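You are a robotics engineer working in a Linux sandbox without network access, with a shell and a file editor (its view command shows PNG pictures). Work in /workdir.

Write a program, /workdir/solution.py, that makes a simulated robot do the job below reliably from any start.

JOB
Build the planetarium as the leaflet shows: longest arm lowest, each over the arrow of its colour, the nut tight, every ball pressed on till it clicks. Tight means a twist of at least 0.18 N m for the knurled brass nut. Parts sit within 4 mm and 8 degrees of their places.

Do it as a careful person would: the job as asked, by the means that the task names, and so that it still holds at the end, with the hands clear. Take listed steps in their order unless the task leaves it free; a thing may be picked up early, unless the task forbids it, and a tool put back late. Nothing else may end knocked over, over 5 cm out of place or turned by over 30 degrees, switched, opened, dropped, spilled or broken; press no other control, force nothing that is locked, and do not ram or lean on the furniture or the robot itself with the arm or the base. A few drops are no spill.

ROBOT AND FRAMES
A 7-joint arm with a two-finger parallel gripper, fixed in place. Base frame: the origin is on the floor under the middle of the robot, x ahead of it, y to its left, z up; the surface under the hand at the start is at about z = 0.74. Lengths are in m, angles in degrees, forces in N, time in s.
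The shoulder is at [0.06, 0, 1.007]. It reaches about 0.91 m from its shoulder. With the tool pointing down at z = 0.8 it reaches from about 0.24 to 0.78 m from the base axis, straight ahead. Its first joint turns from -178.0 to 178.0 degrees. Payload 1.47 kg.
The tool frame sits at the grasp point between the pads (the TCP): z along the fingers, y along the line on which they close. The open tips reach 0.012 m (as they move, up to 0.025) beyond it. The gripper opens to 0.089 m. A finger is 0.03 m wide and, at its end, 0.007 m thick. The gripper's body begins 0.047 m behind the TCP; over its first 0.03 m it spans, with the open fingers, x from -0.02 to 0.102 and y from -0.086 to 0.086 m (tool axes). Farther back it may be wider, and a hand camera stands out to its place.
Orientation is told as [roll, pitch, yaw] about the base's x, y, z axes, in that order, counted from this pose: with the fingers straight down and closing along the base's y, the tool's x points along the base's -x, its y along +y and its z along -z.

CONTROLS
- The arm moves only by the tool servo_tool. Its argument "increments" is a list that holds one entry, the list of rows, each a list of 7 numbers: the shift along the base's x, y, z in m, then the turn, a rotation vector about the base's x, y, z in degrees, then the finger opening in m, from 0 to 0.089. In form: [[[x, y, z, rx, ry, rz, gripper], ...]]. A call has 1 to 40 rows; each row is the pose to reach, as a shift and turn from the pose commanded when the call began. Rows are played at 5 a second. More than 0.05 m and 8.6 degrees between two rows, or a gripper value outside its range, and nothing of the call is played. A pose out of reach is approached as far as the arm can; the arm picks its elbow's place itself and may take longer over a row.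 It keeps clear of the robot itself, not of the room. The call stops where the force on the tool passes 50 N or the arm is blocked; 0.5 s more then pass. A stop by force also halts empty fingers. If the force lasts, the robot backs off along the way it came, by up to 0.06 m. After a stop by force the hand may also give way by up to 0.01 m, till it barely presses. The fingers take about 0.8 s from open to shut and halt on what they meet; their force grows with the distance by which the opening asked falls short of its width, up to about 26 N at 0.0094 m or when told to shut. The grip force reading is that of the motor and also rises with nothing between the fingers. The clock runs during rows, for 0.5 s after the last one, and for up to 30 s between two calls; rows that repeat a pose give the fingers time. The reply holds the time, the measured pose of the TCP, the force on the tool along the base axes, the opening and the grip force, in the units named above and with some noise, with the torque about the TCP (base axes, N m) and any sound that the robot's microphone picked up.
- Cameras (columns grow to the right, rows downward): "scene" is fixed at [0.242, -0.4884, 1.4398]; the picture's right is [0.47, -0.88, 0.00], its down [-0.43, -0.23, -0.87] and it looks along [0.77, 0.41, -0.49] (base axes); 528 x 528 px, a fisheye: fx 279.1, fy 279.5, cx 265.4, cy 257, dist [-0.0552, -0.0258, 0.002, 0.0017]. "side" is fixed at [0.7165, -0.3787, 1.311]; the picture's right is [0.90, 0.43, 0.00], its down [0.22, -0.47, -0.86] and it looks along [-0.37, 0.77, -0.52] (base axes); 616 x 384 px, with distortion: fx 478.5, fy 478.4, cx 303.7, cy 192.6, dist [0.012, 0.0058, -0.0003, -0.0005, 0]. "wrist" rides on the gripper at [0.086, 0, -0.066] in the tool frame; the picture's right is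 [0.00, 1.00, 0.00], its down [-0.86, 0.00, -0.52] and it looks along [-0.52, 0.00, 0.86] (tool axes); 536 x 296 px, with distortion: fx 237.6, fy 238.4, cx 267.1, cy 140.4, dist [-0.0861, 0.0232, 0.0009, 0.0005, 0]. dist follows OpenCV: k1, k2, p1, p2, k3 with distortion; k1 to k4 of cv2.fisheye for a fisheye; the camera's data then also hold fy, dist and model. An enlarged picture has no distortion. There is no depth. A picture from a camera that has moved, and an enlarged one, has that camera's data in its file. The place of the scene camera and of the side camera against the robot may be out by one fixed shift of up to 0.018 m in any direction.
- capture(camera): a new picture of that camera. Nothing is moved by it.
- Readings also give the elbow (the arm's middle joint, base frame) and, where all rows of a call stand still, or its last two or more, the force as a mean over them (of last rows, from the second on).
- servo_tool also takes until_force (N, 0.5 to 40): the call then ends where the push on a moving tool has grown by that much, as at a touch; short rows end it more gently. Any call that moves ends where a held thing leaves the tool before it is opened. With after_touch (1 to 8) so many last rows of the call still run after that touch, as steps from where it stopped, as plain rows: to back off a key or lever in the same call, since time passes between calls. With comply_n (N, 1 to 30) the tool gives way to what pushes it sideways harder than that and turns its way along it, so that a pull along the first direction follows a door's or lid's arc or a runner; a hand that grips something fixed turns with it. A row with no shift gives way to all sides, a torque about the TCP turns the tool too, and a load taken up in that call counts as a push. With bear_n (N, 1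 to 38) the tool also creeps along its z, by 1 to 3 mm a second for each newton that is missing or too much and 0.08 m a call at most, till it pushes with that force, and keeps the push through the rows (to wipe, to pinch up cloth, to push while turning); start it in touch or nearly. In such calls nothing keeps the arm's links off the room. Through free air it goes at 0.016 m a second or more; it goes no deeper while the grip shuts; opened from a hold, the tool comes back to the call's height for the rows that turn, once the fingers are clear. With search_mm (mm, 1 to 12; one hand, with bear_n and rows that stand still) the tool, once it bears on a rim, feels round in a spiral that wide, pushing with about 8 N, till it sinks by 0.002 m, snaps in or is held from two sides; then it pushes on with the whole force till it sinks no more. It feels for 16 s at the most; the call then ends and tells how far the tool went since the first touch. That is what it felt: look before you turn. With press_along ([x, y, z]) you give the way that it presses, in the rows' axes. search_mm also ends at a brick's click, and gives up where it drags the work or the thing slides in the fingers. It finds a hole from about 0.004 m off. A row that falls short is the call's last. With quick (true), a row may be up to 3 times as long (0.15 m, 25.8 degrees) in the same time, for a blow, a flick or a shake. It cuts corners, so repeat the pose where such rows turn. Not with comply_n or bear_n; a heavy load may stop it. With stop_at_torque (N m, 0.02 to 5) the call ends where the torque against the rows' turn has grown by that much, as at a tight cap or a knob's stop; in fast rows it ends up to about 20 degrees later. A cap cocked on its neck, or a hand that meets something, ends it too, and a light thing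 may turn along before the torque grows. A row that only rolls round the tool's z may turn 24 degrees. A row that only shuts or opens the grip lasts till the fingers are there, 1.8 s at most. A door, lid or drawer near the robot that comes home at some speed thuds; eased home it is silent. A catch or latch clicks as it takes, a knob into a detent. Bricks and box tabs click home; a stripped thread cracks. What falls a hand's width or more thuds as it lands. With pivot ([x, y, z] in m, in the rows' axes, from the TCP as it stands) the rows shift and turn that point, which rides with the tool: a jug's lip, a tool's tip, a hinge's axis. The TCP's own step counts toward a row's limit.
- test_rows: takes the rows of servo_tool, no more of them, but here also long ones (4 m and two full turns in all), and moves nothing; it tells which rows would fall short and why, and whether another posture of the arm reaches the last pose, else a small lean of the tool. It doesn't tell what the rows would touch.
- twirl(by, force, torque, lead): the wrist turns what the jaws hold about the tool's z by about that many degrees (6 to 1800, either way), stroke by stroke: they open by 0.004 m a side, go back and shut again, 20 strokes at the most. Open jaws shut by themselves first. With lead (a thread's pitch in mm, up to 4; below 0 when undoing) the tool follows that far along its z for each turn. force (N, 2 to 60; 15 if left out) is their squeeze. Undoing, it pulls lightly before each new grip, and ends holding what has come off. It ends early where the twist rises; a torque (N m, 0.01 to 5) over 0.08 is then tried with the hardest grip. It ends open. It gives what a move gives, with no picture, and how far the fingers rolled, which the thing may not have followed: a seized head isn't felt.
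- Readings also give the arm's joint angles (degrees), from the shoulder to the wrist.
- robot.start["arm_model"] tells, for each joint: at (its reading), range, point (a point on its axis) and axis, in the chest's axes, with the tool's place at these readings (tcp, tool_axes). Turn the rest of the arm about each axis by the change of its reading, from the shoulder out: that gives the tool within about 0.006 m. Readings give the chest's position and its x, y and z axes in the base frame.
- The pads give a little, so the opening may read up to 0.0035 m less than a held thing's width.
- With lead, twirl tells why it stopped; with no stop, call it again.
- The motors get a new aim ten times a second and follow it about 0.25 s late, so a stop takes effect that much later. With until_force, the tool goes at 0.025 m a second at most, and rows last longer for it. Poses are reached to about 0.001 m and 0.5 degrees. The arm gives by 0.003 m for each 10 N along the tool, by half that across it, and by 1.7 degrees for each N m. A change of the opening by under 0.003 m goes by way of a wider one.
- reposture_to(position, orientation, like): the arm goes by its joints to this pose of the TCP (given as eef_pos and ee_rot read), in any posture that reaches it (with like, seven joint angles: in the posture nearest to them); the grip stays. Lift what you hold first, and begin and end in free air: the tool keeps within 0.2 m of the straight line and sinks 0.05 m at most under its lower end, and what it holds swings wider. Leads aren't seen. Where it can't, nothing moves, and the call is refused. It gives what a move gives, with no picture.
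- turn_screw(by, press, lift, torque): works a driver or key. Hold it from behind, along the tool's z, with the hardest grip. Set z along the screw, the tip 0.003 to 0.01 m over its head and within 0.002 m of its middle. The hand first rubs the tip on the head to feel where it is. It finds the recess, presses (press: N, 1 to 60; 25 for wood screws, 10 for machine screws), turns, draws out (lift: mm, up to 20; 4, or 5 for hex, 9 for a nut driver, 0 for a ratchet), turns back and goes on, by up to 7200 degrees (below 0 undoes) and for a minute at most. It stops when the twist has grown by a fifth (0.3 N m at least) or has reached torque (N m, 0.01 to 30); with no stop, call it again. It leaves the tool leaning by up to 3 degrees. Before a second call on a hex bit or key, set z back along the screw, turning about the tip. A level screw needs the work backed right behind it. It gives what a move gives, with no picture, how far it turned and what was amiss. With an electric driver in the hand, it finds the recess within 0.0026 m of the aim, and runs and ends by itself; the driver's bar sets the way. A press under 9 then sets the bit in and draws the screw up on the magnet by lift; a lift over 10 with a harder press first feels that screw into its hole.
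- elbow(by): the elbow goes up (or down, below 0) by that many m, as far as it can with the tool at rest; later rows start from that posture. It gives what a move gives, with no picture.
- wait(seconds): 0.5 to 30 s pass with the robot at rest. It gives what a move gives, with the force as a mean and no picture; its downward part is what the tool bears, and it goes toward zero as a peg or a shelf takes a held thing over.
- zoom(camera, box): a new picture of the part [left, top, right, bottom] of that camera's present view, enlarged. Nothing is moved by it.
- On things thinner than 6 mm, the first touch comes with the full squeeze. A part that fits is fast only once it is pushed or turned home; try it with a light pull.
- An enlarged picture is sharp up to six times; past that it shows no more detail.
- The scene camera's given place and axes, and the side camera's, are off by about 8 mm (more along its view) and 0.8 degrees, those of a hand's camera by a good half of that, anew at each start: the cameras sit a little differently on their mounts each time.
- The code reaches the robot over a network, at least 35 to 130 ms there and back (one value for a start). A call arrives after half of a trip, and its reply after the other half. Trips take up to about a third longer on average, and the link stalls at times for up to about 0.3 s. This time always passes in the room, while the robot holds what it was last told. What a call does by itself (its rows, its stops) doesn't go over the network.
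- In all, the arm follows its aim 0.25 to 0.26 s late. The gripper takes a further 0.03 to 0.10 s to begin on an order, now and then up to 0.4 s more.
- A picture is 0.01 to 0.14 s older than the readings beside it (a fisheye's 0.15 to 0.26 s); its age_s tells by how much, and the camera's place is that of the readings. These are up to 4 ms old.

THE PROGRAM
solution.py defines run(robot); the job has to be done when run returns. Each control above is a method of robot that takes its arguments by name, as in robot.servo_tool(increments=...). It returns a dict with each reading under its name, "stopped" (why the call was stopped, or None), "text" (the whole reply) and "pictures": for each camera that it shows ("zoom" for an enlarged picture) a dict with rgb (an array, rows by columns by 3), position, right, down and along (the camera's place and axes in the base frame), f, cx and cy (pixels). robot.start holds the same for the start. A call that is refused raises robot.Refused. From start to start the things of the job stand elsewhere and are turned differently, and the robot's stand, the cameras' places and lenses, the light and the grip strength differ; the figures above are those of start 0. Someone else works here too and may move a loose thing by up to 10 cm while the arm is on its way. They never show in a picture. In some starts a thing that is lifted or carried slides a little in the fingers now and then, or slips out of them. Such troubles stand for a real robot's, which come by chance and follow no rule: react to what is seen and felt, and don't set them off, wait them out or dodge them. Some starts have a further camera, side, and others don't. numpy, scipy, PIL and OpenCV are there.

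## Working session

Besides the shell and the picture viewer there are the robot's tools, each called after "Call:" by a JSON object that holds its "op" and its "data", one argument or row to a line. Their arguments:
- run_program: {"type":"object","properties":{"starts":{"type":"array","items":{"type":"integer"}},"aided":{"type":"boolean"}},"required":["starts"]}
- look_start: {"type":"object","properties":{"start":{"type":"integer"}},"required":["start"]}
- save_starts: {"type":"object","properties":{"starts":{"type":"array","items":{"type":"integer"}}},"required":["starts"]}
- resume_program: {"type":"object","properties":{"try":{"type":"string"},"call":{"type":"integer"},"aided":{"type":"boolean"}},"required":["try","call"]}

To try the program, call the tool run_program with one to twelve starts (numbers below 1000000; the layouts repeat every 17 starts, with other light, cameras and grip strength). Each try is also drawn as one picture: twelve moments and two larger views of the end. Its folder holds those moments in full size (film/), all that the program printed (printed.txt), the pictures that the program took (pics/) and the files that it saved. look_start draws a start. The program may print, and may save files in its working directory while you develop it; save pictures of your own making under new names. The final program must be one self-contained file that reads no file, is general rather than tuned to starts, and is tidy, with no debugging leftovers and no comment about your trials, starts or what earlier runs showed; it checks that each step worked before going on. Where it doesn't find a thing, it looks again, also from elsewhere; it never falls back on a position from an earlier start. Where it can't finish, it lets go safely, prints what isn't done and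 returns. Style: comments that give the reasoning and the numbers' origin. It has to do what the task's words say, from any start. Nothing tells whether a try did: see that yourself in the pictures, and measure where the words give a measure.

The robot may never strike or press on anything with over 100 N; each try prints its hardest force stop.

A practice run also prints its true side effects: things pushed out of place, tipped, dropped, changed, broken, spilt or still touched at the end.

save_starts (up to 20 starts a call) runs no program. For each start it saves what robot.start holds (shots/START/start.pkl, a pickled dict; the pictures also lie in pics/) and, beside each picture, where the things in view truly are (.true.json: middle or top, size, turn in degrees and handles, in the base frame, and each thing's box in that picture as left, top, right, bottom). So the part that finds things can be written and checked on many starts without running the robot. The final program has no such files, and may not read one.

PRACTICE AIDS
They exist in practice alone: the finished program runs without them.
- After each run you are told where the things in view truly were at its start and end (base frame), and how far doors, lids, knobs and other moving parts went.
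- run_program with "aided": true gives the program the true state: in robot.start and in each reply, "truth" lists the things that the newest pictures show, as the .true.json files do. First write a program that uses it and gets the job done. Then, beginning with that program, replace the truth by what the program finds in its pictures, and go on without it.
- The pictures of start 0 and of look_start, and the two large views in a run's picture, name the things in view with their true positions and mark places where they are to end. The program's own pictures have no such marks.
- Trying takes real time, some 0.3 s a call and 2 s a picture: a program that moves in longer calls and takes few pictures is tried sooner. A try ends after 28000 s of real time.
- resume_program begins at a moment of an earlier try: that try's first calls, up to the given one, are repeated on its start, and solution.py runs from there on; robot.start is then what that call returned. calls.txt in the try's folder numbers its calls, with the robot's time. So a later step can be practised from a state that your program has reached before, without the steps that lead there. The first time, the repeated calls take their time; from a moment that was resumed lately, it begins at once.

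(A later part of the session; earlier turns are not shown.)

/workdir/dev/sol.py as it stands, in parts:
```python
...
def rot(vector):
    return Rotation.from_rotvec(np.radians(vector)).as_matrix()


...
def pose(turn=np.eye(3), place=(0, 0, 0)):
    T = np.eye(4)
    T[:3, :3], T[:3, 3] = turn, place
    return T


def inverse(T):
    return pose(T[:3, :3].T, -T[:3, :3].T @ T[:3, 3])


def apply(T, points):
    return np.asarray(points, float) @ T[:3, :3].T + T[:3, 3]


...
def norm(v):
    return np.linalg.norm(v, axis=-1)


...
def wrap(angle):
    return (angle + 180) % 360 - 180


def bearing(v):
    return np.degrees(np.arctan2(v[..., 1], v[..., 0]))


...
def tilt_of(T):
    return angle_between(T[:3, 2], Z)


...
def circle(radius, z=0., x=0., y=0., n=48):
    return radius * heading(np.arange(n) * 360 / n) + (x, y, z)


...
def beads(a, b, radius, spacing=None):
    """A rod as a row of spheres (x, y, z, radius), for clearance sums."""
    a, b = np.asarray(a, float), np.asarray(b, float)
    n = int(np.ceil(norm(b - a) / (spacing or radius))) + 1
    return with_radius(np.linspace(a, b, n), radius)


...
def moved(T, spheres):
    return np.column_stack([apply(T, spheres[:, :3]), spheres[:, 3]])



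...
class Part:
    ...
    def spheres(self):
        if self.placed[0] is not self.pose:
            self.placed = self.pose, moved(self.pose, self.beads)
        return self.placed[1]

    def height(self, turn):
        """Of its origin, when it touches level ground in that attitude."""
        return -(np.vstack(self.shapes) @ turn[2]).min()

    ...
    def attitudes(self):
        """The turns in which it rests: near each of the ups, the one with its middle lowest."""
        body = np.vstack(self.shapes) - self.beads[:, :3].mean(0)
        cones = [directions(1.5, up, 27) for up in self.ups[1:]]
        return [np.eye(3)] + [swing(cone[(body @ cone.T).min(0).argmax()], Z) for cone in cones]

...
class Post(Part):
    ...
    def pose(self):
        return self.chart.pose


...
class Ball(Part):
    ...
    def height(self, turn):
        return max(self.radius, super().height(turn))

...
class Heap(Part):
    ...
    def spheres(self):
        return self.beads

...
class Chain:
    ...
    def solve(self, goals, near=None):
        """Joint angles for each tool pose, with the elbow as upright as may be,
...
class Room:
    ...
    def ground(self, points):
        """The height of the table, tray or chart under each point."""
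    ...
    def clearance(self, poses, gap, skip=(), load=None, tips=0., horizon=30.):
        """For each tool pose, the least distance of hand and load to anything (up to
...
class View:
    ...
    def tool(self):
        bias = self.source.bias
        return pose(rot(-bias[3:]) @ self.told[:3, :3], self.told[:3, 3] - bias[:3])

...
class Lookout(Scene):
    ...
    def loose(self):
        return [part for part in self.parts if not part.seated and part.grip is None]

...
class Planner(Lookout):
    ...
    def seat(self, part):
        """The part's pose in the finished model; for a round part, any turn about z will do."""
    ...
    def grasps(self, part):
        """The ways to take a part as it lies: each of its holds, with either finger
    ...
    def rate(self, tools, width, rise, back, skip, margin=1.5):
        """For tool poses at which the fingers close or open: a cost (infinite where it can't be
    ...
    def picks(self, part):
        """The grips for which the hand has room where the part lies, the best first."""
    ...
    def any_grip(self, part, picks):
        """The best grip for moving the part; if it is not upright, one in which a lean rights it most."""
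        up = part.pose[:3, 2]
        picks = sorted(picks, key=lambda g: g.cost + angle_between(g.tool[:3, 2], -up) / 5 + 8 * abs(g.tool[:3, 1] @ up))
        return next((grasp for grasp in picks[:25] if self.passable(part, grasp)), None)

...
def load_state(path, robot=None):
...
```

```bash
cd /workdir; n=$(grep -n "plan yellow arm" runs/028_start151/out.txt | head -1 | cut -d: -f1); sed -n "$n,+140p" runs/028_start151/out.txt | grep -v "parking\|reposture" | cut -c1-220 | head -130
```

```text
[224 312s] plan yellow arm True 5.62 2.4 28 42.0 42 [-14.35   0.    27.35] lean 33.0
[227 320s] confirm yellow arm 0.95 [681.45 192.85 740.37] [ 0.26  0.16 -0.17] [ 0.    0.   -0.01]
[227 320s] confirm yellow arm 0.95 [681.36 192.76 740.54] [-0.09 -0.09  0.17] [0.   0.03 0.1 ]
[230 325s]   lower [ 1.78 -0.1  -1.  ] [ 0.2  -0.28  0.16]
[233 328s]   at grasp [-0.82  0.3   0.5 ] [ 0.5  0.  -0.9]
[234 330s]   shut 28.0 [ 0.01  0.07 -0.23]
[238 340s] grip yellow arm 0.16 [-15.28  -0.12  29.42] [-0.06 -0.1   1.84] [-0.04  0.08  0.05] 27.3
[238 340s] TROUBLE yellow arm it is not seen in the hand
[242 344s] grip yellow arm 0.16 [-14.7   -0.17  28.63] [ 0.01 -0.16  0.86] [-0.02  0.01 -0.  ] 27.3
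[242 344s] TROUBLE yellow arm it is not seen in the hand
[246 348s] grip yellow arm 0.18 [-14.73  -0.27  28.71] [ 0.01 -0.25  0.95] [-0.03 -0.01 -0.01] 27.3
[246 348s] TROUBLE yellow arm it is not seen in the hand
[248 350s] grip yellow arm 0.18 [-14.79  -0.23  28.78] [ 0.01 -0.21  1.03] [-0.04 -0.    0.  ] 27.3
[252 368s]   <servo_tool> stopped in row 3: the held thing left the tool; the commanded pose is now the measured one
[253 369s]   <servo_tool> stopped in row 3: the force on the tool changed by as much as was asked; the commanded pose now lies on the row's line, as far along as the tool got
[253 369s]   lower [ 1.66 -0.94 25.33] [-0.5 -0.4  0.9]
[258 376s] review ['yellow arm']
[258 376s]    cand yellow arm [650.92 166.46 740.74] 0.59 0.24 0.64
[258 376s]    cand yellow arm [729.98 165.17 740.54] 0.35 0.22 0.54
[258 376s]    cand yellow arm [728.94 156.33 740.63] 0.18 0.21 0.57
[259 376s] confirm yellow arm 0.08 [649.72 164.56 762.95] [-1.5  -1.02  0.01] [-0.    0.   -0.56]
[259 376s] confirm yellow arm 0.08 [649.72 164.56 762.95] [-1.5  -1.02  0.01] [-0.    0.   -0.56]
[259 376s]    guess yellow arm [756.62 163.55 740.45] 9.72 score 0.43 share 0.74
[259 376s]    guess yellow arm [757.38 163.23 748.44] 26.64 score 0.33 share 0.35
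[259 376s]    guess yellow arm [778.13 165.49 757.36] 151.0 score 0.32 share 0.35
[259 376s]    guess yellow arm [794.   162.62 740.58] 6.73 score 0.32 share 0.66
[259 376s]    guess yellow arm [650.89 162.33 750.56] 69.77 score 0.31 share 0.49
[259 376s]    guess yellow arm [772.22 161.63 759.46] 153.08 score 0.31 share 0.44
[259 376s]    guess yellow arm [650.53 168.11 741.68] 19.67 score 0.3 share 0.46
[259 376s] untangle yellow arm 1 0.91
[262 382s]    guess yellow arm [757.09 165.87 743.01] 19.4 score 0.32 share 0.43
[262 382s]    guess yellow arm [778.01 161.89 755.8 ] 150.84 score 0.31 share 0.64
[262 382s]    guess yellow arm [779.59 162.52 759.92] 152.52 score 0.3 share 0.65
[262 382s]    guess yellow arm [757.57 161.   748.71] 22.35 score 0.3 share 0.33
[262 382s]    guess yellow arm [650.21 162.63 750.34] 68.68 score 0.3 share 0.51
[262 382s]    guess yellow arm [650.76 168.79 746.98] 31.32 score 0.29 share 0.43
[262 382s]    guess yellow arm [644.18 162.33 750.52] 70.47 score 0.29 share 0.38
[262 382s]    guess yellow arm [649.75 163.03 759.38] 156.05 score 0.29 share 0.51
[262 382s]    guess yellow arm [647.63 162.8  754.35] 148.64 score 0.29 share 0.45
[262 382s]    guess yellow arm [650.59 168.39 755.11] 113.74 score 0.28 share 0.46
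[262 382s]    guess yellow arm [654.07 164.85 770.53] 157.46 score 0.28 share 0.46
[262 382s]    guess yellow arm [650.46 161.68 753.7 ] 89.09 score 0.24 share 0.95
[262 382s]    guess yellow arm [753.42 161.   755.11] 152.3 score 0.23 share 0.44
[262 382s] untangle yellow arm 2 0.72
[265 389s]    guess yellow arm [757.5  160.71 737.13] 2.74 score 0.32 share 0.34
[265 389s]    guess yellow arm [757.72 163.47 740.86] 2.46 score 0.31 share 0.39
[265 389s]    guess yellow arm [650.44 162.24 751.87] 73.0 score 0.3 share 0.47
[265 389s]    guess yellow arm [650.78 166.37 745.08] 2.23 score 0.3 share 0.47
[265 389s]    guess yellow arm [650.23 166.38 749.23] 33.16 score 0.3 share 0.29
[265 389s]    guess yellow arm [650.97 171.83 754.76] 96.45 score 0.29 share 0.57
[265 389s]    guess yellow arm [650.39 161.66 754.07] 90.84 score 0.26 share 0.92
[265 389s]    guess yellow arm [660.2  161.03 752.27] 85.07 score 0.25 share 0.7
[265 389s] untangle yellow arm 3 0.69
[265 389s] plan yellow arm False inf 4.64 12 26.0 42 [-0.    6.   14.92] lean -0.0
[268 397s] confirm yellow arm 0.83 [649.66 162.04 754.25] [-0.74  0.38  0.18] [ 0.04 -0.01 -0.26]
[268 397s] confirm yellow arm 0.86 [650.33 161.82 754.21] [ 0.68 -0.21 -0.04] [0.03 0.04 0.14]
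[270 401s]   lower [-0.1   0.18  0.35] [ 0.35 -0.44 -0.21]
[270 401s]   at grasp [-0.1   0.18  0.35] [ 0.35 -0.44 -0.21]
[271 403s]   shut 11.8 [0.19 0.06 0.17]
[273 406s] grip yellow arm 0.83 [ 0.    5.38 15.61] [ 0.01 -0.6   0.25] [0.17 0.05 0.83] 11.8
[277 413s]   <servo_tool> stopped in row 8: the force on the tool changed by as much as was asked; the commanded pose now lies on the row's line, as far along as the tool got
[277 413s]   lower [2.   1.07 2.32] [ 0.2 -0.3  0.7]
[282 420s] review []
[282 420s]    guess yellow arm [655.91 166.55 747.92] 47.15 score 0.56 share 0.5
[282 420s]    guess yellow arm [653.58 167.9  755.82] 110.17 score 0.53 share 0.63
[282 420s]    guess yellow arm [649.88 168.44 738.74] 2.03 score 0.47 share 0.41
[282 420s]    guess yellow arm [651.18 168.57 753.1 ] 91.0 score 0.44 share 0.89
[282 420s]    guess yellow arm [706.55 277.13 754.91] 151.94 score 0.42 share 0.45
[282 420s]    guess yellow arm [706.54 277.17 759.51] 153.04 score 0.41 share 0.37
[282 420s]    guess yellow arm [647.23 165.73 756.07] 151.75 score 0.4 share 0.42
[282 420s] untangle yellow arm 1 1.12
[285 425s]    guess yellow arm [651.56 168.49 753.87] 91.22 score 0.54 share 0.87
[285 425s]    guess yellow arm [651.51 168.65 754.11] 91.9 score 0.53 share 0.89
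[285 425s]    guess yellow arm [653.1  167.55 744.46] 14.48 score 0.51 share 0.47
[285 425s]    guess yellow arm [652.34 167.67 744.22] 0.26 score 0.5 share 0.47
[285 425s]    guess yellow arm [703.06 271.25 739.83] 13.94 score 0.39 share 0.32
[285 425s]    guess yellow arm [644.26 172.42 753.32] 82.73 score 0.39 share 0.59
[285 425s] untangle yellow arm 2 1.35
[288 431s]    guess yellow arm [651.36 168.7  754.27] 91.97 score 0.5 share 0.88
[288 431s]    guess yellow arm [651.17 168.53 754.16] 90.49 score 0.5 share 0.86
[288 431s]    guess yellow arm [648.45 168.54 740.55] 0.65 score 0.49 share 0.37
[288 431s]    guess yellow arm [649.37 168.99 745.1 ] 2.5 score 0.48 share 0.32
[288 431s]    guess yellow arm [703.21 268.08 739.21] 10.01 score 0.36 share 0.34
[288 431s]    guess yellow arm [639.39 151.22 740.24] 2.37 score 0.36 share 0.3
[288 431s]    guess yellow arm [702.12 267.18 740.72] 2.89 score 0.35 share 0.29
[288 431s]    guess yellow arm [656.28 178.14 746.32] 14.79 score 0.35 share 0.42
[288 431s] untangle yellow arm 3 1.25
[288 431s] plan yellow arm False inf 3.64 7 21.0 42 [ -28.71 -115.71   12.26] lean 0.0
[291 439s] confirm yellow arm 0.95 [651.72 168.49 753.86] [ 0.36 -0.21 -0.41] [-0.12  0.02 -0.13]
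[291 439s] confirm yellow arm 0.89 [651.45 168.59 754.15] [-0.27  0.11  0.29] [-0.03  0.02 -0.02]
[294 444s]   lower [0.6  0.75 0.61] [ 0.01  0.1  -0.34]
[297 447s]   at grasp [-0.9   0.05 -0.79] [0.  0.4 0.1]
[298 449s]   shut 6.8 [-0.05  0.14  0.14]
[300 452s] grip yellow arm 0.98 [ -29.23 -115.81   10.44] [-0.15 -0.06 -0.7 ] [ 0.32 -0.64  0.13] 6.8
[304 461s]   <servo_tool> stopped in row 9: the force on the tool changed by as much as was asked; the commanded pose now lies on the row's line, as far along as the tool got
[304 461s]   lower [-0.1   0.27  2.29] [-0.1  0.   1. ]
[310 470s] review []
[310 470s]    guess yellow arm [373.35 292.59 759.22] 148.4 score 0.59 share 0.83
[310 470s]    guess yellow arm [373.12 292.77 759.53] 146.65 score 0.59 share 0.72
[310 470s]    guess yellow arm [374.53 290.17 745.66] 0.46 score 0.56 share 0.96
[310 470s]    guess yellow arm [374.62 290.11 745.38] 0.56 score 0.56 share 0.97
[310 470s]    guess yellow arm [494.25 233.54 764.63] 155.41 score 0.48 share 0.55
[310 470s]    guess yellow arm [495.68 234.01 765.46] 153.61 score 0.47 share 0.49
[310 470s]    guess yellow arm [374.67 292.15 765.09] 154.78 score 0.44 share 0.77
[310 470s]    guess yellow arm [374.35 286.94 755.09] 50.22 score 0.44 share 0.59
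[310 470s] untangle yellow arm 1 1.56
[313 476s]    guess yellow arm [374.53 290.31 746.18] 0.38 score 0.56 share 0.93
[313 476s]    guess yellow arm [374.55 290.31 746.18] 0.39 score 0.56 share 0.94
[313 476s] untangle yellow arm 2 1.5
[316 482s]    guess yellow arm [374.69 290.26 746.35] 0.38 score 0.57 share 0.89
[316 482s]    guess yellow arm [374.7  290.24 746.3 ] 0.38 score 0.57 share 0.9
[316 482s] untangle yellow arm 3 1.46
[316 482s] plan yellow arm True 5.93 2.61 28 42.0 42 [-14.39   0.    27.78] lean 33.0
[319 492s] confirm yellow arm 0.97 [374.94 290.81 746.38] [0.24 0.57 0.09] [ 0.04 -0.03 -0.07]
[319 492s] confirm yellow arm 0.91 [375.01 290.61 746.86] [ 0.07 -0.2   0.47] [ 0.04 -0.04  0.01]
[321 496s]   lower [ 0.12 -0.64 -0.39] [-0.04 -0.02 -0.07]
[323 498s]   at grasp [0.42 0.26 0.61] [0.1 1.  0.1]
[324 499s]   shut 28.3 [ 0.09 -0.11  0.37]
[329 510s] grip yellow arm 0.94 [-14.64  -0.24  28.29] [ 0.02 -0.21 -0.06] [-0.1   0.1   0.25] 28.3
[330 510s] chart 1.0 [526.31  37.87 740.63] [ 0.31 -0.07 -0.  ] [ 0.   -0.   -0.01]
[331 512s]   over seat [ 0.29  0.05 84.69] 0.22
[332 516s]   <servo_tool> stopped in row 19: the force on the tool changed by as much as was asked; the commanded pose now lies on the row's line, as far along as the tool got
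[332 516s]   lower [ 0.09 -0.05  4.19] [-1.   0.   1.4]
[335 521s] chart 1.0 [526.19  37.85 740.63] [-0.12 -0.02 -0.01] [ 0.   -0.    0.02]
```

```bash
cd /workdir; n=$(grep -n "plan red arm" runs/028_start151/out.txt | head -1 | cut -d: -f1); sed -n "$((n-4)),+70p" runs/028_start151/out.txt | grep -v "parking\|guess" | cut -c1-260 | head -50; cd dev; cat pics.py; python3 pics.py 3 1 028_start147:585,588,592 028_start151:238,242,248
```

```text
[366 570s] check orange arm 0.8 [-0.02  0.1   1.24] [-0.12 -0.23  0.05]
[368 573s]   reposture [32.3 38.4  2.4 68.1  1.3 49.6 -6.8] 2.4
[370 575s] review []
[371 575s] confirm red arm 0.99 [663.13 480.72 739.83] [-0.27 -0.28 -0.05] [0.04 0.05 0.11]
[371 575s] plan red arm True 6.35 3.11 28 42.0 42 [-14.37  -0.    28.21] lean 33.0
[372 579s]   reposture [ 45.4  62.3  -0.5  54.3 -36.2  51.   79.6] 0.52
[374 581s] confirm red arm 0.94 [662.83 481.12 739.55] [-0.3   0.4  -0.27] [ 0.01  0.01 -0.13]
[374 581s] confirm red arm 0.95 [663.02 480.79 739.47] [ 0.19 -0.32 -0.08] [0.05 0.08 0.12]
[376 584s]   lower [ 0.04  0.06 -0.47] [ 0.22 -0.34  0.02]
[376 584s]   at grasp [ 0.04  0.06 -0.47] [ 0.22 -0.34  0.02]
[377 586s]   shut 27.9 [ 0.08 -0.04 -0.18]
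[379 592s]   <servo_tool> stopped in row 4: the held thing left the tool; the commanded pose is now the measured one
[379 592s] TROUBLE red arm the hand did not get there
[383 597s] review ['red arm']
[383 597s]    cand red arm [687.78 455.94 740.55] 0.29 0.26 0.79
[383 597s]    cand red arm [633.01 516.14 740.83] 0.49 0.18 0.93
[383 597s]    cand red arm [630.88 513.55 740.73] 0.38 0.18 0.87
[383 597s]    cand red arm [646.06 500.38 740.5 ] 0.3 0.13 0.61
[383 597s] untangle red arm 1 1.35
[386 602s] untangle red arm 2 1.49
[387 609s]   reposture [ 50.7  53.5   1.   55.5 -23.9  65.6 -99.7] 1.0
[389 610s] untangle red arm 3 1.21
[390 614s]   reposture [ 36.6  27.2   1.4  76.4  10.3  71.  -65. ] 1.4
[392 616s] review []
[393 616s] confirm green arm 0.95 [579.07 438.87 746.33] [ 0.33 -0.4  -0.1 ] [-0.13 -0.14  0.07]
[396 621s] confirm green arm 0.96 [579.02 438.85 746.27] [-0.05 -0.02 -0.06] [ 0.01 -0.17 -0.23]
[396 621s] confirm green arm 0.92 [579.09 438.88 746.35] [0.06 0.02 0.09] [-0.07 -0.13  0.13]
[400 627s]   lower [ 0.08 -0.84 -1.55] [-0.15 -0.04  0.05]
[401 628s]   at grasp [-0.32  0.16 -0.35] [ 0.2 -0.1  0.5]
[402 630s]   shut 28.1 [-0.17 -0.18  0.09]
[404 633s] grip green arm 0.97 [-0.24 -0.23 26.2 ] [ 0.2  -0.21  0.06] [-0.08  0.23  0.24] 28.1
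[405 638s]   reposture [ 37.2  18.6   0.8 119.   -0.2  42.1   8. ] 0.84
[408 643s]   <servo_tool> stopped in row 8: the force on the tool changed by as much as was asked; the commanded pose now lies on the row's line, as far along as the tool got
[408 643s]   lower [ 0.19 -0.81  2.79] [0.1 0.9 0.1]
[410 646s] TROUBLE red arm there is no room for the fingers round it
[414 652s] review []
[415 652s] confirm red arm 0.71 [635.61 517.4  753.27] [-0.27  0.26 -0.4 ] [0.05 0.01 0.29]
[415 652s] TROUBLE red arm there is no room for the fingers round it
[419 656s] review []
[420 656s] confirm red arm 0.71 [635.55 517.89 752.95] [-0.06  0.48 -0.32] [ 0.05  0.   -0.  ]
[420 656s] TROUBLE red arm there is no room for the fingers round it
[424 660s] review []
[425 660s] confirm red arm 0.7 [635.63 517.22 752.79] [ 0.08 -0.67 -0.16] [ 0.03 -0.   -0.01]
[425 660s] TROUBLE red arm there is no room for the fingers round it
[429 664s] review []
[430 664s] confirm red arm 0.7 [635.7  517.21 752.75] [ 0.07 -0.01 -0.04] [ 0.02 -0.    0.  ]
[430 664s] TROUBLE red arm there is no room for the fingers round it
[434 668s] review []
[435 668s] confirm red arm 0.7 [635.62 517.21 752.77] [-0.08  0.    0.01] [ 0.01 -0.01 -0.  ]
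[435 668s] TROUBLE red arm there is no room for the fingers round it
"""pics.py cols scale RUN:call[,call] ... : the program's zoom pictures by call number"""
from sol import *
from mont import mont
import sys
ims=[]
for a in sys.argv[3:]:
    run,ns=a.split(':'); ns=list(map(int,ns.split(',')))
    f=open(f'/workdir/runs/{run}/log.pkl','rb'); import pickle
    while True:
        try: n,name,k,d=pickle.load(f)
        except EOFError: break
        if n in ns and name=='zoom':
            im=cv2.imdecode(d['pictures']['zoom']['rgb'],1)[...,::-1]; im=(255*(im/255.)**.8).astype(np.uint8).copy()
            cv2.putText(im,run[9:]+' '+str(n),(3,16),0,.6,(0,255,255),1); ims.append(im)
        if n>max(ns): break
mont(ims,int(sys.argv[1]),'/workdir/v/a.png',float(sys.argv[2]))
```

View /workdir/v/a.png

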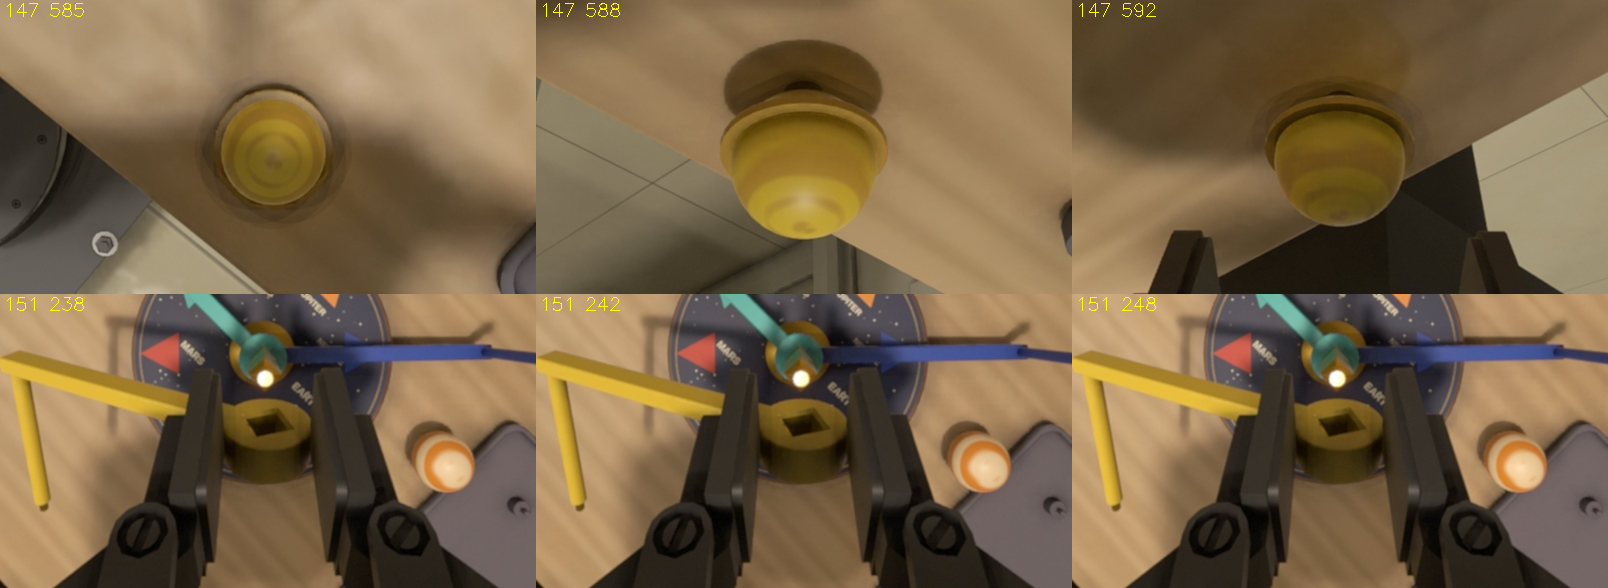

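```bash
cd /workdir; ls runs/028_start147/state* | tail -n 18 | head -n 5; ls runs/028_start151/state* | head -n 24; sed -n 78,104p src/60_grasp.py; cat src/30_room.py
```

```text
runs/028_start147/state_0552_blue_planet.pkl
runs/028_start147/state_0567_held_teal_planet.pkl
runs/028_start147/state_0580_teal_planet.pkl
runs/028_start147/state_0593_trouble_yellow_planet.pkl
runs/028_start147/state_0605_trouble_yellow_planet.pkl
runs/028_start151/state_0076_views.pkl
runs/028_start151/state_0080_survey.pkl
runs/028_start151/state_0157_cleared.pkl
runs/028_start151/state_0170_held_blue_arm.pkl
runs/028_start151/state_0186_blue_arm.pkl
runs/028_start151/state_0199_held_teal_arm.pkl
runs/028_start151/state_0219_teal_arm.pkl
runs/028_start151/state_0235_held_yellow_arm.pkl
runs/028_start151/state_0239_trouble_yellow_arm.pkl
runs/028_start151/state_0243_trouble_yellow_arm.pkl
runs/028_start151/state_0247_trouble_yellow_arm.pkl
runs/028_start151/state_0325_held_yellow_arm.pkl
runs/028_start151/state_0336_yellow_arm.pkl
runs/028_start151/state_0349_held_orange_arm.pkl
runs/028_start151/state_0366_orange_arm.pkl
runs/028_start151/state_0378_held_red_arm.pkl
runs/028_start151/state_0380_trouble_red_arm.pkl
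runs/028_start151/state_0411_trouble_red_arm.pkl
runs/028_start151/state_0416_trouble_red_arm.pkl
runs/028_start151/state_0421_trouble_red_arm.pkl
runs/028_start151/state_0426_trouble_red_arm.pkl
runs/028_start151/state_0431_trouble_red_arm.pkl
runs/028_start151/state_0436_trouble_red_arm.pkl
runs/028_start151/state_0441_trouble_red_arm.pkl
        return found

    def rate(self, tools, width, rise, back, skip, margin=1.5):
        """For tool poses at which the fingers close or open: a cost (infinite where it can't be
        done with that margin, there or on the approach) and the opening to use."""
        room, chain = self.room, self.hand.chain
        paths = [approach(tool, rise, back) for tool in tools]
        joints, ok = chain.solve([path[0] for path in paths])
        over, ok_over = chain.solve([shifted(path[-1], 15 * Z) for path in paths], joints)
        ok &= ok_over
        costs, openings = np.full(len(tools), np.inf), np.zeros(len(tools))
        strain = np.maximum(chain.strain(joints), chain.strain(over))
        for i in np.nonzero(ok)[0]:
            path = paths[i]
            shut = room.clearance(path, width, skip, tips=12, horizon=12).min()
            if shut < margin or room.arm_clearance(joints[i])[0] < 10:
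                continue
            for spare in (7, 4):
                wide = min(width + 2 * spare, OPEN)
                least = min(shut, room.clearance(path, wide, skip, tips=12, horizon=12).min())
                cost = strain[i] + (12 - least) ** 2 / 25 + (7 - spare) / 6
                if least >= margin and cost < costs[i]:
                    costs[i], openings[i] = cost, wide
                if least >= 12:
                    break
        return costs, openings

# ------------------------------------------------------------------ clearance and paths

class Room:
    """What is known to stand on the table, as spheres, and how far the hand keeps from it."""

    def __init__(self, hand, chart):
        self.hand, self.chart = hand, chart
        self.table = 740.       # as stated; measured once the star chart is found
        self.fog = 150.         # until the table is mapped, anything might stand this high
        self.trays = []
        self.things = {}        # name: anything with a spheres() method
        self.load = None        # spheres of the held part, in the tool frame
        foot = hand.chain.shoulder * (1, 1, 0)
        self.column = beads(foot + 700 * Z, foot + 1020 * Z, 75, 40)

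    def spheres(self, skip=()):
        return np.vstack([self.column] + [t.spheres() for name, t in self.things.items()
                                          if name not in skip and t.pose is not None])

    def ground(self, points):
        """The height of the table, tray or chart under each point."""
        points = np.asarray(points, float)
        height = np.full(points.shape[:-1], self.table)
        for tray in self.trays:
            inward = (tray.half - np.abs(apply(inverse(tray.pose), points)[..., :2])).min(-1)
            height = height + np.where(inward > 7, TRAY_FLOOR, TRAY_RIM) * (inward > -1.5)
        if self.chart.pose is not None:
            height = height + CHART * (norm(points[..., :2] - self.chart.pose[:2, 3]) < 91)
        return height

    def clearance(self, poses, gap, skip=(), load=None, tips=0., horizon=30.):
        """For each tool pose, the least distance of hand and load to anything (up to
        horizon). The fingertips may come nearer to the floor by tips."""
        poses = np.asarray(poses).reshape(-1, 4, 4)
        boxes = hand_boxes(gap)
        middle, half = (boxes[:, ::2] + boxes[:, 1::2]) / 2, (boxes[:, 1::2] - boxes[:, ::2]) / 2
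        points = (middle[:, None] + half[:, None] * corners(-1, 1, -1, 1, -1, 1)).reshape(-1, 3) @ poses[:, :3, :3].transpose(0, 2, 1)
        points += poses[:, None, :3, 3]
        height = points[..., 2] - self.ground(points) - self.fog
        height[:, :16] += tips
        least = np.minimum(height.min(1), horizon)
        spheres = self.spheres(skip)
        for i, T in enumerate(poses):
            local = (spheres[:, :3] - T[:3, 3]) @ T[:3, :3]
            near = (np.abs(local - (23, 0, -132)) - spheres[:, 3:] < np.add((81, 87, 158), horizon)).all(1)
            if near.any():
                beyond = np.abs(local[near, None] - middle) - half
                distance = norm(np.maximum(beyond, 0)) + np.minimum(beyond.max(-1), 0)
                least[i] = min(least[i], (distance.min(1) - spheres[near, 3]).min())
            if load is not None:
                low, high = load[:, :3].min(0), load[:, :3].max(0)
                reach = spheres[:, 3:] + load[:, 3].max() + horizon
                near = ((local > low - reach) & (local < high + reach)).all(1)
                if near.any():
                    distance = norm(local[near, None] - load[:, :3]) - load[:, 3] - spheres[near, 3:]
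                    least[i] = min(least[i], distance.min())
                world = apply(T, load[:, :3])
                least[i] = min(least[i], (world[:, 2] - load[:, 3] - self.ground(world) - self.fog).min())
        return least

    def arm_clearance(self, joints):
        """The same for the forearm and wrist links, which are about 100 mm thick."""
        points = self.hand.chain.forward(np.atleast_2d(joints))[1]
        share = np.linspace(0.3, 1, 5)[:, None]
        links = points[:, 3, None] * (1 - share) + points[:, 5, None] * share
        spheres = self.spheres()[len(self.column):]
        spheres = spheres[spheres[:, 2] + spheres[:, 3] > self.table + 60]
        least = links[..., 2].min(1) - self.table
        if len(spheres):
            least = np.minimum(least, (norm(links[:, :, None] - spheres[:, :3]) - spheres[:, 3]).min((1, 2)))
        return least - 70

    def raised(self, T, joints, height):
        """Reachable poses over a pose, with their postures. Where the reach demands it,
        they are drawn in or point more outward."""
        if T[2, 3] >= height - 5:
            return [(T, joints)]
        inward = unit((self.hand.chain.shoulder - T[:3, 3]) * (1, 1, 0))
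        tries = [pose(rot(lean * np.cross(Z, inward)) @ T[:3, :3], T[:3, 3] + (height - T[2, 3]) * Z + d * inward) for d, lean in (
            (0, 0), (15, 0), (0, 8), (30, 0), (0, 16), (50, 0), (25, 16), (75, 0), (110, 0), (-30, 0), (-60, 0))]
        return [(A, q) for A, q, ok in zip(tries, *self.hand.chain.solve(tries, joints)) if ok][:3]

    def passes(self, legs, gap, load, ends):
        """Whether straight legs keep 20 mm from everything. Less will do straight over an end
        that is itself closer; ends are given as (pose, clearance)."""
        for A, B in legs:
            path = np.array(straight(A, B))
            need = np.full(len(path), 20.)
            for end, room in ends:
                way = path[:, :3, 3] - end[:3, 3]
                need = np.minimum(need, min(room, 6) - 2 + 0.02 * norm(way) + 0.3 * norm(way[:, :2]))
            if (self.clearance(path, gap, load=load, horizon=20) < need).any():
                return False
        return True

    def way_out(self, T, gap, load):
        """The corners of a way from a pose to one with open air over it: a short rise and
        a level move, if it is under a beam of the model. None if there is no such way."""
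        room = self.clearance(T, gap, load=load)[0]
        if self.passes([(T, shifted(T, 220 * Z))], gap, load, [(T, room)]):
            return []
        for far in (20, 45, 75, 110, 160):
            found = []
            for up in (0, 10, 25):
                A = shifted(T, up * Z)
                for B in (shifted(A, far * heading(yaw)) for yaw in range(0, 360, 24)):
                    if self.clearance(straight(B, shifted(B, 220 * Z))[::2], gap, load=load, horizon=8).min() > min(room + up, 7):
                        rooms = self.clearance(straight(T, A) + straight(A, B, 5), gap, load=load, horizon=15)
                        if rooms.min() > min(room - 0.5, 3):
                            found.append((rooms.mean(), A, B))
            for _, A, B in sorted(found, key=lambda entry: -entry[0])[:4]:
                if (self.hand.chain.solve([B, shifted(B, 40 * Z)])[1].all()
                        and self.passes([(B, shifted(B, 220 * Z))], gap, load, [(B, self.clearance(B, gap, load=load)[0])])):
                    return [A, B]
        return None

    def route(self, goal, joints, gap, by_joints):
        """The lowest clear way to the goal, as the pose to rise to, the pose to sink from and
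        the posture there. A crossing by the joints is less exact than rows and keeps 35 mm."""
        hand, load = self.hand, self.load
        ends = [(T, self.clearance(T, g, load=load)[0]) for T, g in ((hand.aim, hand.gap), (goal, gap))]
        tops = []
        # The fingers take their new opening while the hand is up.
        for (T, _), q, g in zip(ends, (hand.joints, joints), (hand.gap, gap)):
            heights = [T[2, 3]] + [h for h in self.table + np.arange(80, 401, 40) if h > T[2, 3] + 15]
            clear = [(top for top in self.raised(T, q, height) if self.passes([(T, top[0])], g, load, ends)) for height in heights]
            tops.append([top for choices in clear for top in islice(choices, 1)])
        for (A, qa), (B, qb) in sorted(product(*tops), key=lambda pair: pair[0][0][2, 3] + pair[1][0][2, 3]):
            if by_joints:
                crossing = hand.chain.forward(np.linspace(qa, qb, int(np.abs(qb - qa).max() / 2.5) + 2))[0]
                clear = all(self.clearance(some, hand.gap, load=load, horizon=40).min() >= 35
                            for some in (crossing[[0, -1]], crossing[::5], crossing))
            else:
                clear = self.passes([(A, B)], max(gap, hand.gap), load, ends)
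            if clear:
                return A, B, qb
        return None

    def travel(self, goal, opening=None, rest=2):
        """Bring the hand to a pose, with that opening if it is empty.
        False if there is no way or the move was stopped."""
        hand = self.hand
        opening = opening if self.load is None else None
        out, into = self.way_out(hand.aim, hand.gap, self.load), self.way_out(goal, opening or hand.gap, self.load)
        if into is None:
            log("no way into", goal[:3, 3])
            return False
        if out or into:
            log("  ways", [T[:3, 3] - hand.aim[:3, 3] for T in out or []], [T[:3, 3] - goal[:3, 3] for T in into])
        stops = into[::-1] + [goal]
        return (all(hand.line(T, 10, until_force=8) for T in out or []) and self.cross(stops[0], opening, rest)
                and all(hand.line(T, 10, rest=rest, until_force=8) for T in stops[1:]))

    def cross(self, goal, opening, rest):
        hand = self.hand
        joints, ok = hand.chain.solve(goal)
        near, near_ok = hand.chain.solve(goal, hand.joints)
        if near_ok[0] and (not ok[0] or hand.chain.strain(near)[0] < hand.chain.strain(joints)[0] + 0.7):
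            joints, ok = near, near_ok
        if not ok[0]:
            log("no IK for", goal[:3, 3])
            return False
        # In straight moves the elbow drifts and the wrist can't unwind, so long ones go by the joints.
        swivel = np.abs(joints[0] - hand.joints)
        far = swivel[[0, 2, 4]].max() > 35 or swivel[6] > 130 or apart(hand.aim, goal)[0] > 300
        step = 45 if self.load is None else 36
        for by_joints in (far, not far):
            way = self.route(goal, joints[0], opening or hand.gap, by_joints)
            if way is None:
                continue
            A, B, posture = way
            up, down = paced(hand.aim, A, step), paced(B, goal, step) or [goal]
            # The arm rounds off corners, so it pauses before it sinks among things.
            # A first row that only works the fingers lasts till they are there.
            pause = [B] * int(B[2, 3] > goal[2, 3] + 5 or opening not in (None, hand.opening))
            if by_joints:
                if up and not hand.play(up, rest=0):
                    return False
                if hand.reposture(B, posture):
                    return hand.play(pause + down, opening, rest)
                if hand.stopped:
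                    return False
                # The robot won't swing a load past things that are near, but rows can take the same way.
                arc = list(hand.chain.forward(np.linspace(hand.joints, posture, 600))[0])
                rows = thinned([hand.aim] + arc + [B], step - 8)
                log("  own swing", len(rows), self.clearance(rows, hand.gap, load=self.load).min())
                if not self.fog and self.clearance(rows, hand.gap, load=self.load).min() > 25 and hand.reaches(rows + down):
                    return hand.play(rows, rest=1) and hand.play(pause + down, opening, rest)
            elif hand.reaches(up + paced(A, B, step) + down):
                over = paced(A, B, step) + pause
                if opening not in (None, hand.opening):
                    return (not up or hand.play(up, rest=0)) and hand.play([A] + over + down, opening, rest)
                return hand.play(up + up[-1:] + over + down, opening, rest)
        log("no way to", goal[:3, 3])
        return False


def straight(A, B, step=12):
    distance, angle = apart(A, B)
    shares = np.linspace(0, 1, int(max(distance / step, angle / 3)) + 2)
    if angle < 1e-6:
        return [shifted(A, share * (B - A)[:3, 3]) for share in shares]
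    return [between(A, B, share) for share in shares]


def thinned(poses, step):
    """Rows along a finely sampled path."""
    rows = poses[:1]
    for T in poses[1:-1]:
        distance, angle = apart(rows[-1], T)
        if distance > step or angle > 6:
            rows.append(T)
    return rows[1:] + poses[-1:]


def paced(A, B, step):
    """Rows from one pose to another, within the robot's limits per row and eased at both ends."""
    distance, angle = apart(A, B)
    if distance < 0.01 and angle < 0.01:
        return []
    n = int(np.ceil(max(distance / step, angle / 8) + 1))
    speed = np.minimum(1, np.minimum(np.arange(n) + 1, n - np.arange(n)) / 2)
    return [between(A, B, share) for share in np.cumsum(speed) / speed.sum()]
```

```bash
cd /workdir/dev; cat > t14.py <<'E'
from sol import *
import sys
job=load_state('/workdir/runs/028_start151/state_0416_trouble_red_arm.pkl')
p=job.arms['red']; print(p.pose, tilt_of(p.pose), apply(p.pose,p.pins['red']))
G=job.grasps(p); print(len(G))
ok=job.hand.chain.solve([g.tool for g in G])[1]
for g,o in zip(G,ok):
    c,op=job.rate([g.tool],g.width,6,0,[p.name])
    print(g.width, (inverse(p.pose)@g.tool)[:3,3], 'z',g.tool[:3,2],'y',g.tool[:3,1], o, c, job.room.clearance(g.tool,g.width,[p.name],tips=12))
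E
python3 t14.py | cut -c1-170 | head -70
```

```text
[[  0.74   0.07  -0.67 635.61]
 [ -0.67  -0.07  -0.74 517.4 ]
 [ -0.1    1.    -0.   753.27]
 [  0.     0.     0.     1.  ]] 90.18331765982428 [663.96 421.36 744.73]
34
12 [-1.45 14.85  6.  ] z [ 0.  0. -1.] y [-0.67 -0.74 -0.  ] False [inf] [13.58]
12 [ 4.12 17.48  6.  ] z [ 0.19 -0.17 -0.97] y [-0.67 -0.74 -0.  ] False [inf] [13.39]
12 [-7.42 16.35  6.  ] z [-0.19  0.18 -0.97] y [-0.67 -0.74 -0.  ] False [inf] [13.39]
12 [-1.69 18.15  6.  ] z [ 0.4  -0.36 -0.84] y [-0.67 -0.74 -0.  ] False [inf] [13.22]
12 [-1.86 18.14  6.  ] z [-0.4   0.37 -0.84] y [-0.67 -0.74 -0.  ] False [inf] [13.22]
12 [-3.78 17.71  6.  ] z [ 0.48 -0.43 -0.77] y [-0.67 -0.74 -0.  ] False [inf] [13.22]
12 [-1.88 19.37  6.  ] z [-0.47  0.43 -0.77] y [-0.67 -0.74 -0.  ] False [inf] [1.98]
12 [-6.07 16.9   6.  ] z [ 0.55 -0.5  -0.67] y [-0.67 -0.74 -0.  ] False [inf] [13.25]
12 [-1.45 14.85  6.  ] z [ 0.  0. -1.] y [0.67 0.74 0.  ] False [inf] [13.58]
12 [-7.42 16.35  6.  ] z [-0.19  0.18 -0.97] y [0.67 0.74 0.  ] False [inf] [13.39]
12 [ 4.12 17.48  6.  ] z [ 0.19 -0.17 -0.97] y [0.67 0.74 0.  ] False [inf] [13.39]
12 [-1.86 18.14  6.  ] z [-0.4   0.37 -0.84] y [0.67 0.74 0.  ] False [inf] [13.22]
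12 [-1.69 18.15  6.  ] z [ 0.4  -0.36 -0.84] y [0.67 0.74 0.  ] False [inf] [13.22]
12 [ 0.28 18.11  6.  ] z [-0.47  0.43 -0.77] y [0.67 0.74 0.  ] False [inf] [13.22]
12 [-1.91 19.37  6.  ] z [ 0.48 -0.43 -0.77] y [0.67 0.74 0.  ] False [inf] [1.98]
12 [ 2.68 17.76  6.  ] z [-0.55  0.5  -0.67] y [0.67 0.74 0.  ] False [inf] [13.25]
6 [45.26 17.76  4.  ] z [ 0.  0. -1.] y [-0.67 -0.74 -0.  ] False [inf] [12.2]
6 [52.18 21.76  4.  ] z [ 0.19 -0.17 -0.97] y [-0.67 -0.74 -0.  ] False [inf] [13.22]
6 [37.7  20.34  4.  ] z [-0.19  0.18 -0.97] y [-0.67 -0.74 -0.  ] False [inf] [13.22]
6 [45.04 22.5   4.  ] z [ 0.4  -0.36 -0.84] y [-0.67 -0.74 -0.  ] False [inf] [13.22]
6 [44.56 22.45  4.  ] z [-0.4   0.37 -0.84] y [-0.67 -0.74 -0.  ] False [inf] [13.22]
6 [42.39 22.02  4.  ] z [ 0.48 -0.43 -0.77] y [-0.67 -0.74 -0.  ] False [inf] [13.22]
6 [39.64 20.96  4.  ] z [ 0.55 -0.5  -0.67] y [-0.67 -0.74 -0.  ] False [inf] [13.02]
6 [45.26 17.76  4.  ] z [ 0.  0. -1.] y [0.67 0.74 0.  ] False [inf] [12.2]
6 [37.7  20.34  4.  ] z [-0.19  0.18 -0.97] y [0.67 0.74 0.  ] False [inf] [13.22]
6 [52.18 21.76  4.  ] z [ 0.19 -0.17 -0.97] y [0.67 0.74 0.  ] False [inf] [13.22]
6 [44.56 22.45  4.  ] z [-0.4   0.37 -0.84] y [0.67 0.74 0.  ] False [inf] [13.22]
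6 [45.04 22.5   4.  ] z [ 0.4  -0.36 -0.84] y [0.67 0.74 0.  ] False [inf] [13.22]
6 [47.26 22.49  4.  ] z [-0.47  0.43 -0.77] y [0.67 0.74 0.  ] False [inf] [13.22]
6 [50.16 21.99  4.  ] z [-0.55  0.5  -0.67] y [0.67 0.74 0.  ] False [inf] [-14.37]
7 [83.89 21.62 28.93] z [ 0. -0. -1.] y [ 0.74 -0.67  0.  ] False [inf] [12.2]
7 [83.56 24.91 30.16] z [-0.17 -0.19 -0.97] y [ 0.74 -0.67  0.  ] False [inf] [13.2]
7 [83.89 21.62 28.93] z [ 0. -0. -1.] y [-0.74  0.67 -0.  ] False [inf] [12.2]
7 [83.56 24.91 30.16] z [-0.17 -0.19 -0.97] y [-0.74  0.67 -0.  ] False [inf] [13.2]
```

```bash
cd /workdir/dev; grep -n "def lying" -A14 ../src/*.py | cut -d- -f3- ; cat > t15.py <<'E'
"""coverage of grips for dropped parts"""
from sol import *
import sol,sys,glob,collections,pickle
from multiprocessing import Pool
sol.log=lambda *a:None
def one(f):
    job=load_state(f); rng=np.random.default_rng(int(f.split('start')[1].split('/')[0])); out=[]
    for p in job.parts:
        if p.pose is None: 
            p.pose=job.seat(p); p.seated=True; continue
        T0=p.pose; mid=p.spheres()[:,:3].mean(0)
        far=norm((mid-job.hand.chain.shoulder)[:2])
        A=p.attitudes() if not isinstance(p,Ball) else [rot(a*X) for a in (60,80,100)]
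        for k in range((8 if far>640 else 2) if isinstance(p,Arm) else (3 if far>640 else 1)):
            R=rot(rng.uniform(0,360)*Z)@A[rng.integers(len(A))]
            m=mid+np.r_[rng.normal(0,30,2),0]
            T=pose(R,m-R@p.beads[:,:3].mean(0)); S=moved(T,p.beads)
            g=job.room.ground(S[:,:3]+circle(5,n=4)[:,None])
            if g.min()!=g.max(): continue
            T[2,3]=g.max()+p.height(R); p.pose=T; p.oriented=True; S=p.spheres(); O=job.room.spheres([p.name])
            if (norm(S[:,None,:3]-O[:,:3])-O[:,3]-S[:,3:]).min()<-1: continue
            ok=job.any_grip(p,job.picks(p)) is not None; why='ok'
            if not ok:
                saved={o:o.pose for o in job.loose() if o is not p}
                for o in saved: o.pose=None
                why='neighbours' if job.any_grip(p,job.picks(p)) is not None else 'STUCK'
                for o,t in saved.items(): o.pose=t
            out.append((f,p.name,T,why,norm((m-job.hand.chain.shoulder)[:2])))
        p.pose=job.seat(p); p.seated=True
    return out
if __name__=='__main__':
    F={}
    for f in sorted(glob.glob('/workdir/runs/02[68]_*/state_*_cleared.pkl')): F[int(f.split('start')[1].split('/')[0])%17]=f
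    R=sum(Pool(2).map(one,list(F.values()),1),[])
    pickle.dump(R,open('/tmp/t15.pkl','wb'))
    print(len(F),collections.Counter((r[1].split()[-1],r[3]) for r in R))
    for f,n,T,why,far in R:
        if why=='STUCK': print(f.split('/')[3],n,T[:3,3].round(),'tilt %.0f far %.0f'%(tilt_of(T),far),'beam vs radial %.0f'%wrap(bearing(T[:3,0])-bearing(T[:3,3])), 'axis vs radial %.0f'%wrap(bearing(T[:3,2])-bearing(T[:3,3])))
E
time python3 t15.py
```

```text
../src/50_survey.py:211:    def lying(self, part, place, yaw=0.):
        """The pose of a part that rests at a place."""
        lift = part.radius + 1.5 if isinstance(part, Ball) else 10 * (isinstance(part, Ring) and not part.tumbled)
        return pose(rot(yaw * Z), (*place[:2], self.room.ground(place) + lift))

    def candidates(self, part, plan, ground, allowed):
        """(merit, pose) for the places in a map where the part's edges can be fitted."""
        found = []
        for score, place in plan.discs(part, ground, allowed, 4):
            yaw, beam = plan.beam(part, place) if isinstance(part, Arm) else (0, 1)
            views = plan.witnesses(place)[:2]
            if beam < 0.3 or not views or any(merit > 1.15 * score ** 0.4 for merit, _ in found):
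                continue
            # What stands higher than the map's plane is drawn shifted in it.
            height = self.lying(part, place)[2, 3] + part.top[1]
17 Counter({('arm', 'ok'): 355, ('planet', 'ok'): 141, ('nut', 'ok'): 20, ('sun', 'ok'): 19, ('moon', 'ok'): 17, ('planet', 'STUCK'): 6, ('ring', 'ok'): 4, ('arm', 'STUCK'): 3, ('moon', 'STUCK'): 2, ('sun', 'STUCK'): 1, ('planet', 'neighbours'): 1})
028_start148 moon [ 465. -112.  747.] tilt 80 far 418 beam vs radial 90 axis vs radial -0
028_start149 brown arm [628. 671. 740.] tilt 0 far 882 beam vs radial 86 axis vs radial -47
028_start151 sun [637.  18. 765.] tilt 60 far 573 beam vs radial 155 axis vs radial 65
026_start136 green planet [490. 334. 751.] tilt 80 far 549 beam vs radial -96 axis vs radial 174
028_start137 brown arm [493. 717. 755.] tilt 92 far 843 beam vs radial 63 axis vs radial 154
026_start139 moon [ 327. -776.  747.] tilt 100 far 820 beam vs radial 154 axis vs radial 64
028_start143 brown arm [203. 842. 755.] tilt 92 far 867 beam vs radial -67 axis vs radial 24
028_start143 red planet [784.  51. 749.] tilt 100 far 723 beam vs radial 132 axis vs radial 42
028_start143 teal planet [898. 128. 753.] tilt 60 far 845 beam vs radial 146 axis vs radial 56
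028_start143 teal planet [861.  65. 753.] tilt 60 far 806 beam vs radial -15 axis vs radial -105
028_start143 orange planet [701. 388. 759.] tilt 80 far 759 beam vs radial -79 axis vs radial -169
028_start146 brown planet [544. 410. 748.] tilt 80 far 631 beam vs radial 107 axis vs radial 17
real	2m9.065s
user	4m8.675s
sys	0m0.235s
```

```bash
cd /workdir/dev; cat > t16.py <<'E'
import glob,re,os,collections
S=collections.defaultdict(lambda:collections.Counter()); ev=[]
for run in sorted(glob.glob('/workdir/runs/0[2-9][0-9]_start*')):
    if not os.path.exists(run+'/out.txt') or run.split('/')[-1]<'022': continue
    L=open(run+'/out.txt').read().split('\n')
    idx=[i for i,l in enumerate(L) if re.match(r'\[\d+ \d+s\] plan ',l)]
    for i,j in zip(idx,idx[1:]+[len(L)]):
        m=re.match(r'\[\d+ \d+s\] plan (.*?) (True|False) \S+ \S+ (\S+) \S+ \S+ \[(.*?)\] lean (\S+)',L[i])
        if not m: continue
        g=[float(x) for x in m[4].split()]; kind='arm' if 'arm' in m[1] else m[1] if m[1] in('nut','ring') else 'ball'
        key=(kind,m[3] if kind=='arm' else '',abs(round(float(m[5]))), round(abs(g[0])/5)*5 if kind!='arm' or m[3]=='28' else '')
        T='\n'.join(L[i:j]); S[key]['n']+=1
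        if 'left the tool' in T: S[key]['left']+=1; ev.append((run[-12:],m[1],key,'left'))
        if 'not seen in the hand' in T: S[key]['unseen']+=1; ev.append((run[-12:],m[1],key,'unseen'))
        if 'did not come up' in T: S[key]['notup']+=1; ev.append((run[-12:],m[1],key,'notup'))
for k in sorted(S,key=str): print(k,dict(S[k]))
for e in ev: print(*e)
E
python3 t16.py
```

```text
('arm', '10', 0, '') {'n': 85, 'left': 4, 'unseen': 1}
('arm', '10', 15, '') {'n': 10}
('arm', '12', 0, '') {'n': 4}
('arm', '28', 0, 0) {'n': 267, 'unseen': 2, 'left': 4, 'notup': 3}
('arm', '28', 15, 0) {'n': 7}
('arm', '28', 15, 10) {'n': 74}
('arm', '28', 15, 5) {'n': 2}
('arm', '28', 33, 10) {'n': 1}
('arm', '28', 33, 15) {'n': 76, 'unseen': 5, 'left': 4}
('arm', '28', 40, 15) {'n': 72, 'left': 1}
('arm', '28', 48, 15) {'n': 5}
('arm', '7', 0, '') {'n': 2}
('arm', '7', 15, '') {'n': 2}
('arm', '7', 33, '') {'n': 5}
('arm', '7', 40, '') {'n': 1}
('arm', '7', 48, '') {'n': 5}
('ball', '', 0, 0) {'n': 6}
('ball', '', 10, 0) {'n': 40}
('ball', '', 10, 10) {'n': 17, 'left': 1, 'notup': 1}
('ball', '', 10, 5) {'n': 1}
('ball', '', 20, 0) {'n': 293}
('ball', '', 20, 10) {'n': 71}
('ball', '', 20, 5) {'n': 125}
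('ball', '', 30, 0) {'n': 9, 'left': 1, 'notup': 1}
('ball', '', 30, 10) {'n': 26, 'unseen': 1, 'left': 1, 'notup': 1}
('ball', '', 30, 5) {'n': 9}
('ball', '', 40, 0) {'n': 1}
('ball', '', 40, 10) {'n': 18}
('ball', '', 40, 5) {'n': 3}
('ball', '', 48, 0) {'n': 5}
('ball', '', 48, 10) {'n': 31}
('ball', '', 48, 5) {'n': 2}
('nut', '', 0, 0) {'n': 66, 'notup': 3, 'left': 5}
('nut', '', 15, 10) {'n': 8}
('nut', '', 33, 15) {'n': 4}
('ring', '', 0, 0) {'n': 50}
('ring', '', 15, 0) {'n': 3}
/022_start49 nut ('nut', '', 0, 0) notup
/022_start49 moon ('ball', '', 30, 10) unseen
/022_start60 nut ('nut', '', 0, 0) left
/022_start81 blue arm ('arm', '28', 33, 15) unseen
023_start100 yellow arm ('arm', '28', 33, 15) left
023_start100 yellow arm ('arm', '28', 33, 15) unseen
023_start102 white arm ('arm', '28', 0, 0) unseen
023_start102 nut ('nut', '', 0, 0) left
023_start104 orange arm ('arm', '28', 0, 0) left
023_start104 moon ('ball', '', 10, 10) left
023_start104 moon ('ball', '', 10, 10) notup
023_start104 moon ('ball', '', 30, 10) left
023_start106 yellow arm ('arm', '10', 0, '') left
023_start107 green arm ('arm', '28', 0, 0) notup
023_start107 green arm ('arm', '28', 0, 0) left
023_start107 white arm ('arm', '28', 33, 15) unseen
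023_start111 blue arm ('arm', '10', 0, '') left
023_start111 blue arm ('arm', '10', 0, '') unseen
023_start111 white arm ('arm', '28', 0, 0) unseen
023_start111 moon ('ball', '', 30, 10) notup
024_start103 nut ('nut', '', 0, 0) left
024_start117 teal arm ('arm', '28', 40, 15) left
025_start129 nut ('nut', '', 0, 0) left
025_start129 nut ('nut', '', 0, 0) notup
026_start134 yellow arm ('arm', '28', 33, 15) left
026_start134 yellow arm ('arm', '28', 33, 15) unseen
026_start137 orange arm ('arm', '28', 0, 0) left
026_start137 orange arm ('arm', '28', 0, 0) notup
026_start137 white arm ('arm', '28', 0, 0) left
026_start137 white arm ('arm', '28', 0, 0) notup
028_start142 orange planet ('ball', '', 30, 0) left
028_start142 orange planet ('ball', '', 30, 0) notup
028_start143 nut ('nut', '', 0, 0) left
028_start143 nut ('nut', '', 0, 0) notup
028_start146 blue arm ('arm', '10', 0, '') left
028_start146 blue arm ('arm', '10', 0, '') left
028_start151 yellow arm ('arm', '28', 33, 15) left
028_start151 yellow arm ('arm', '28', 33, 15) unseen
028_start151 red arm ('arm', '28', 33, 15) left
```

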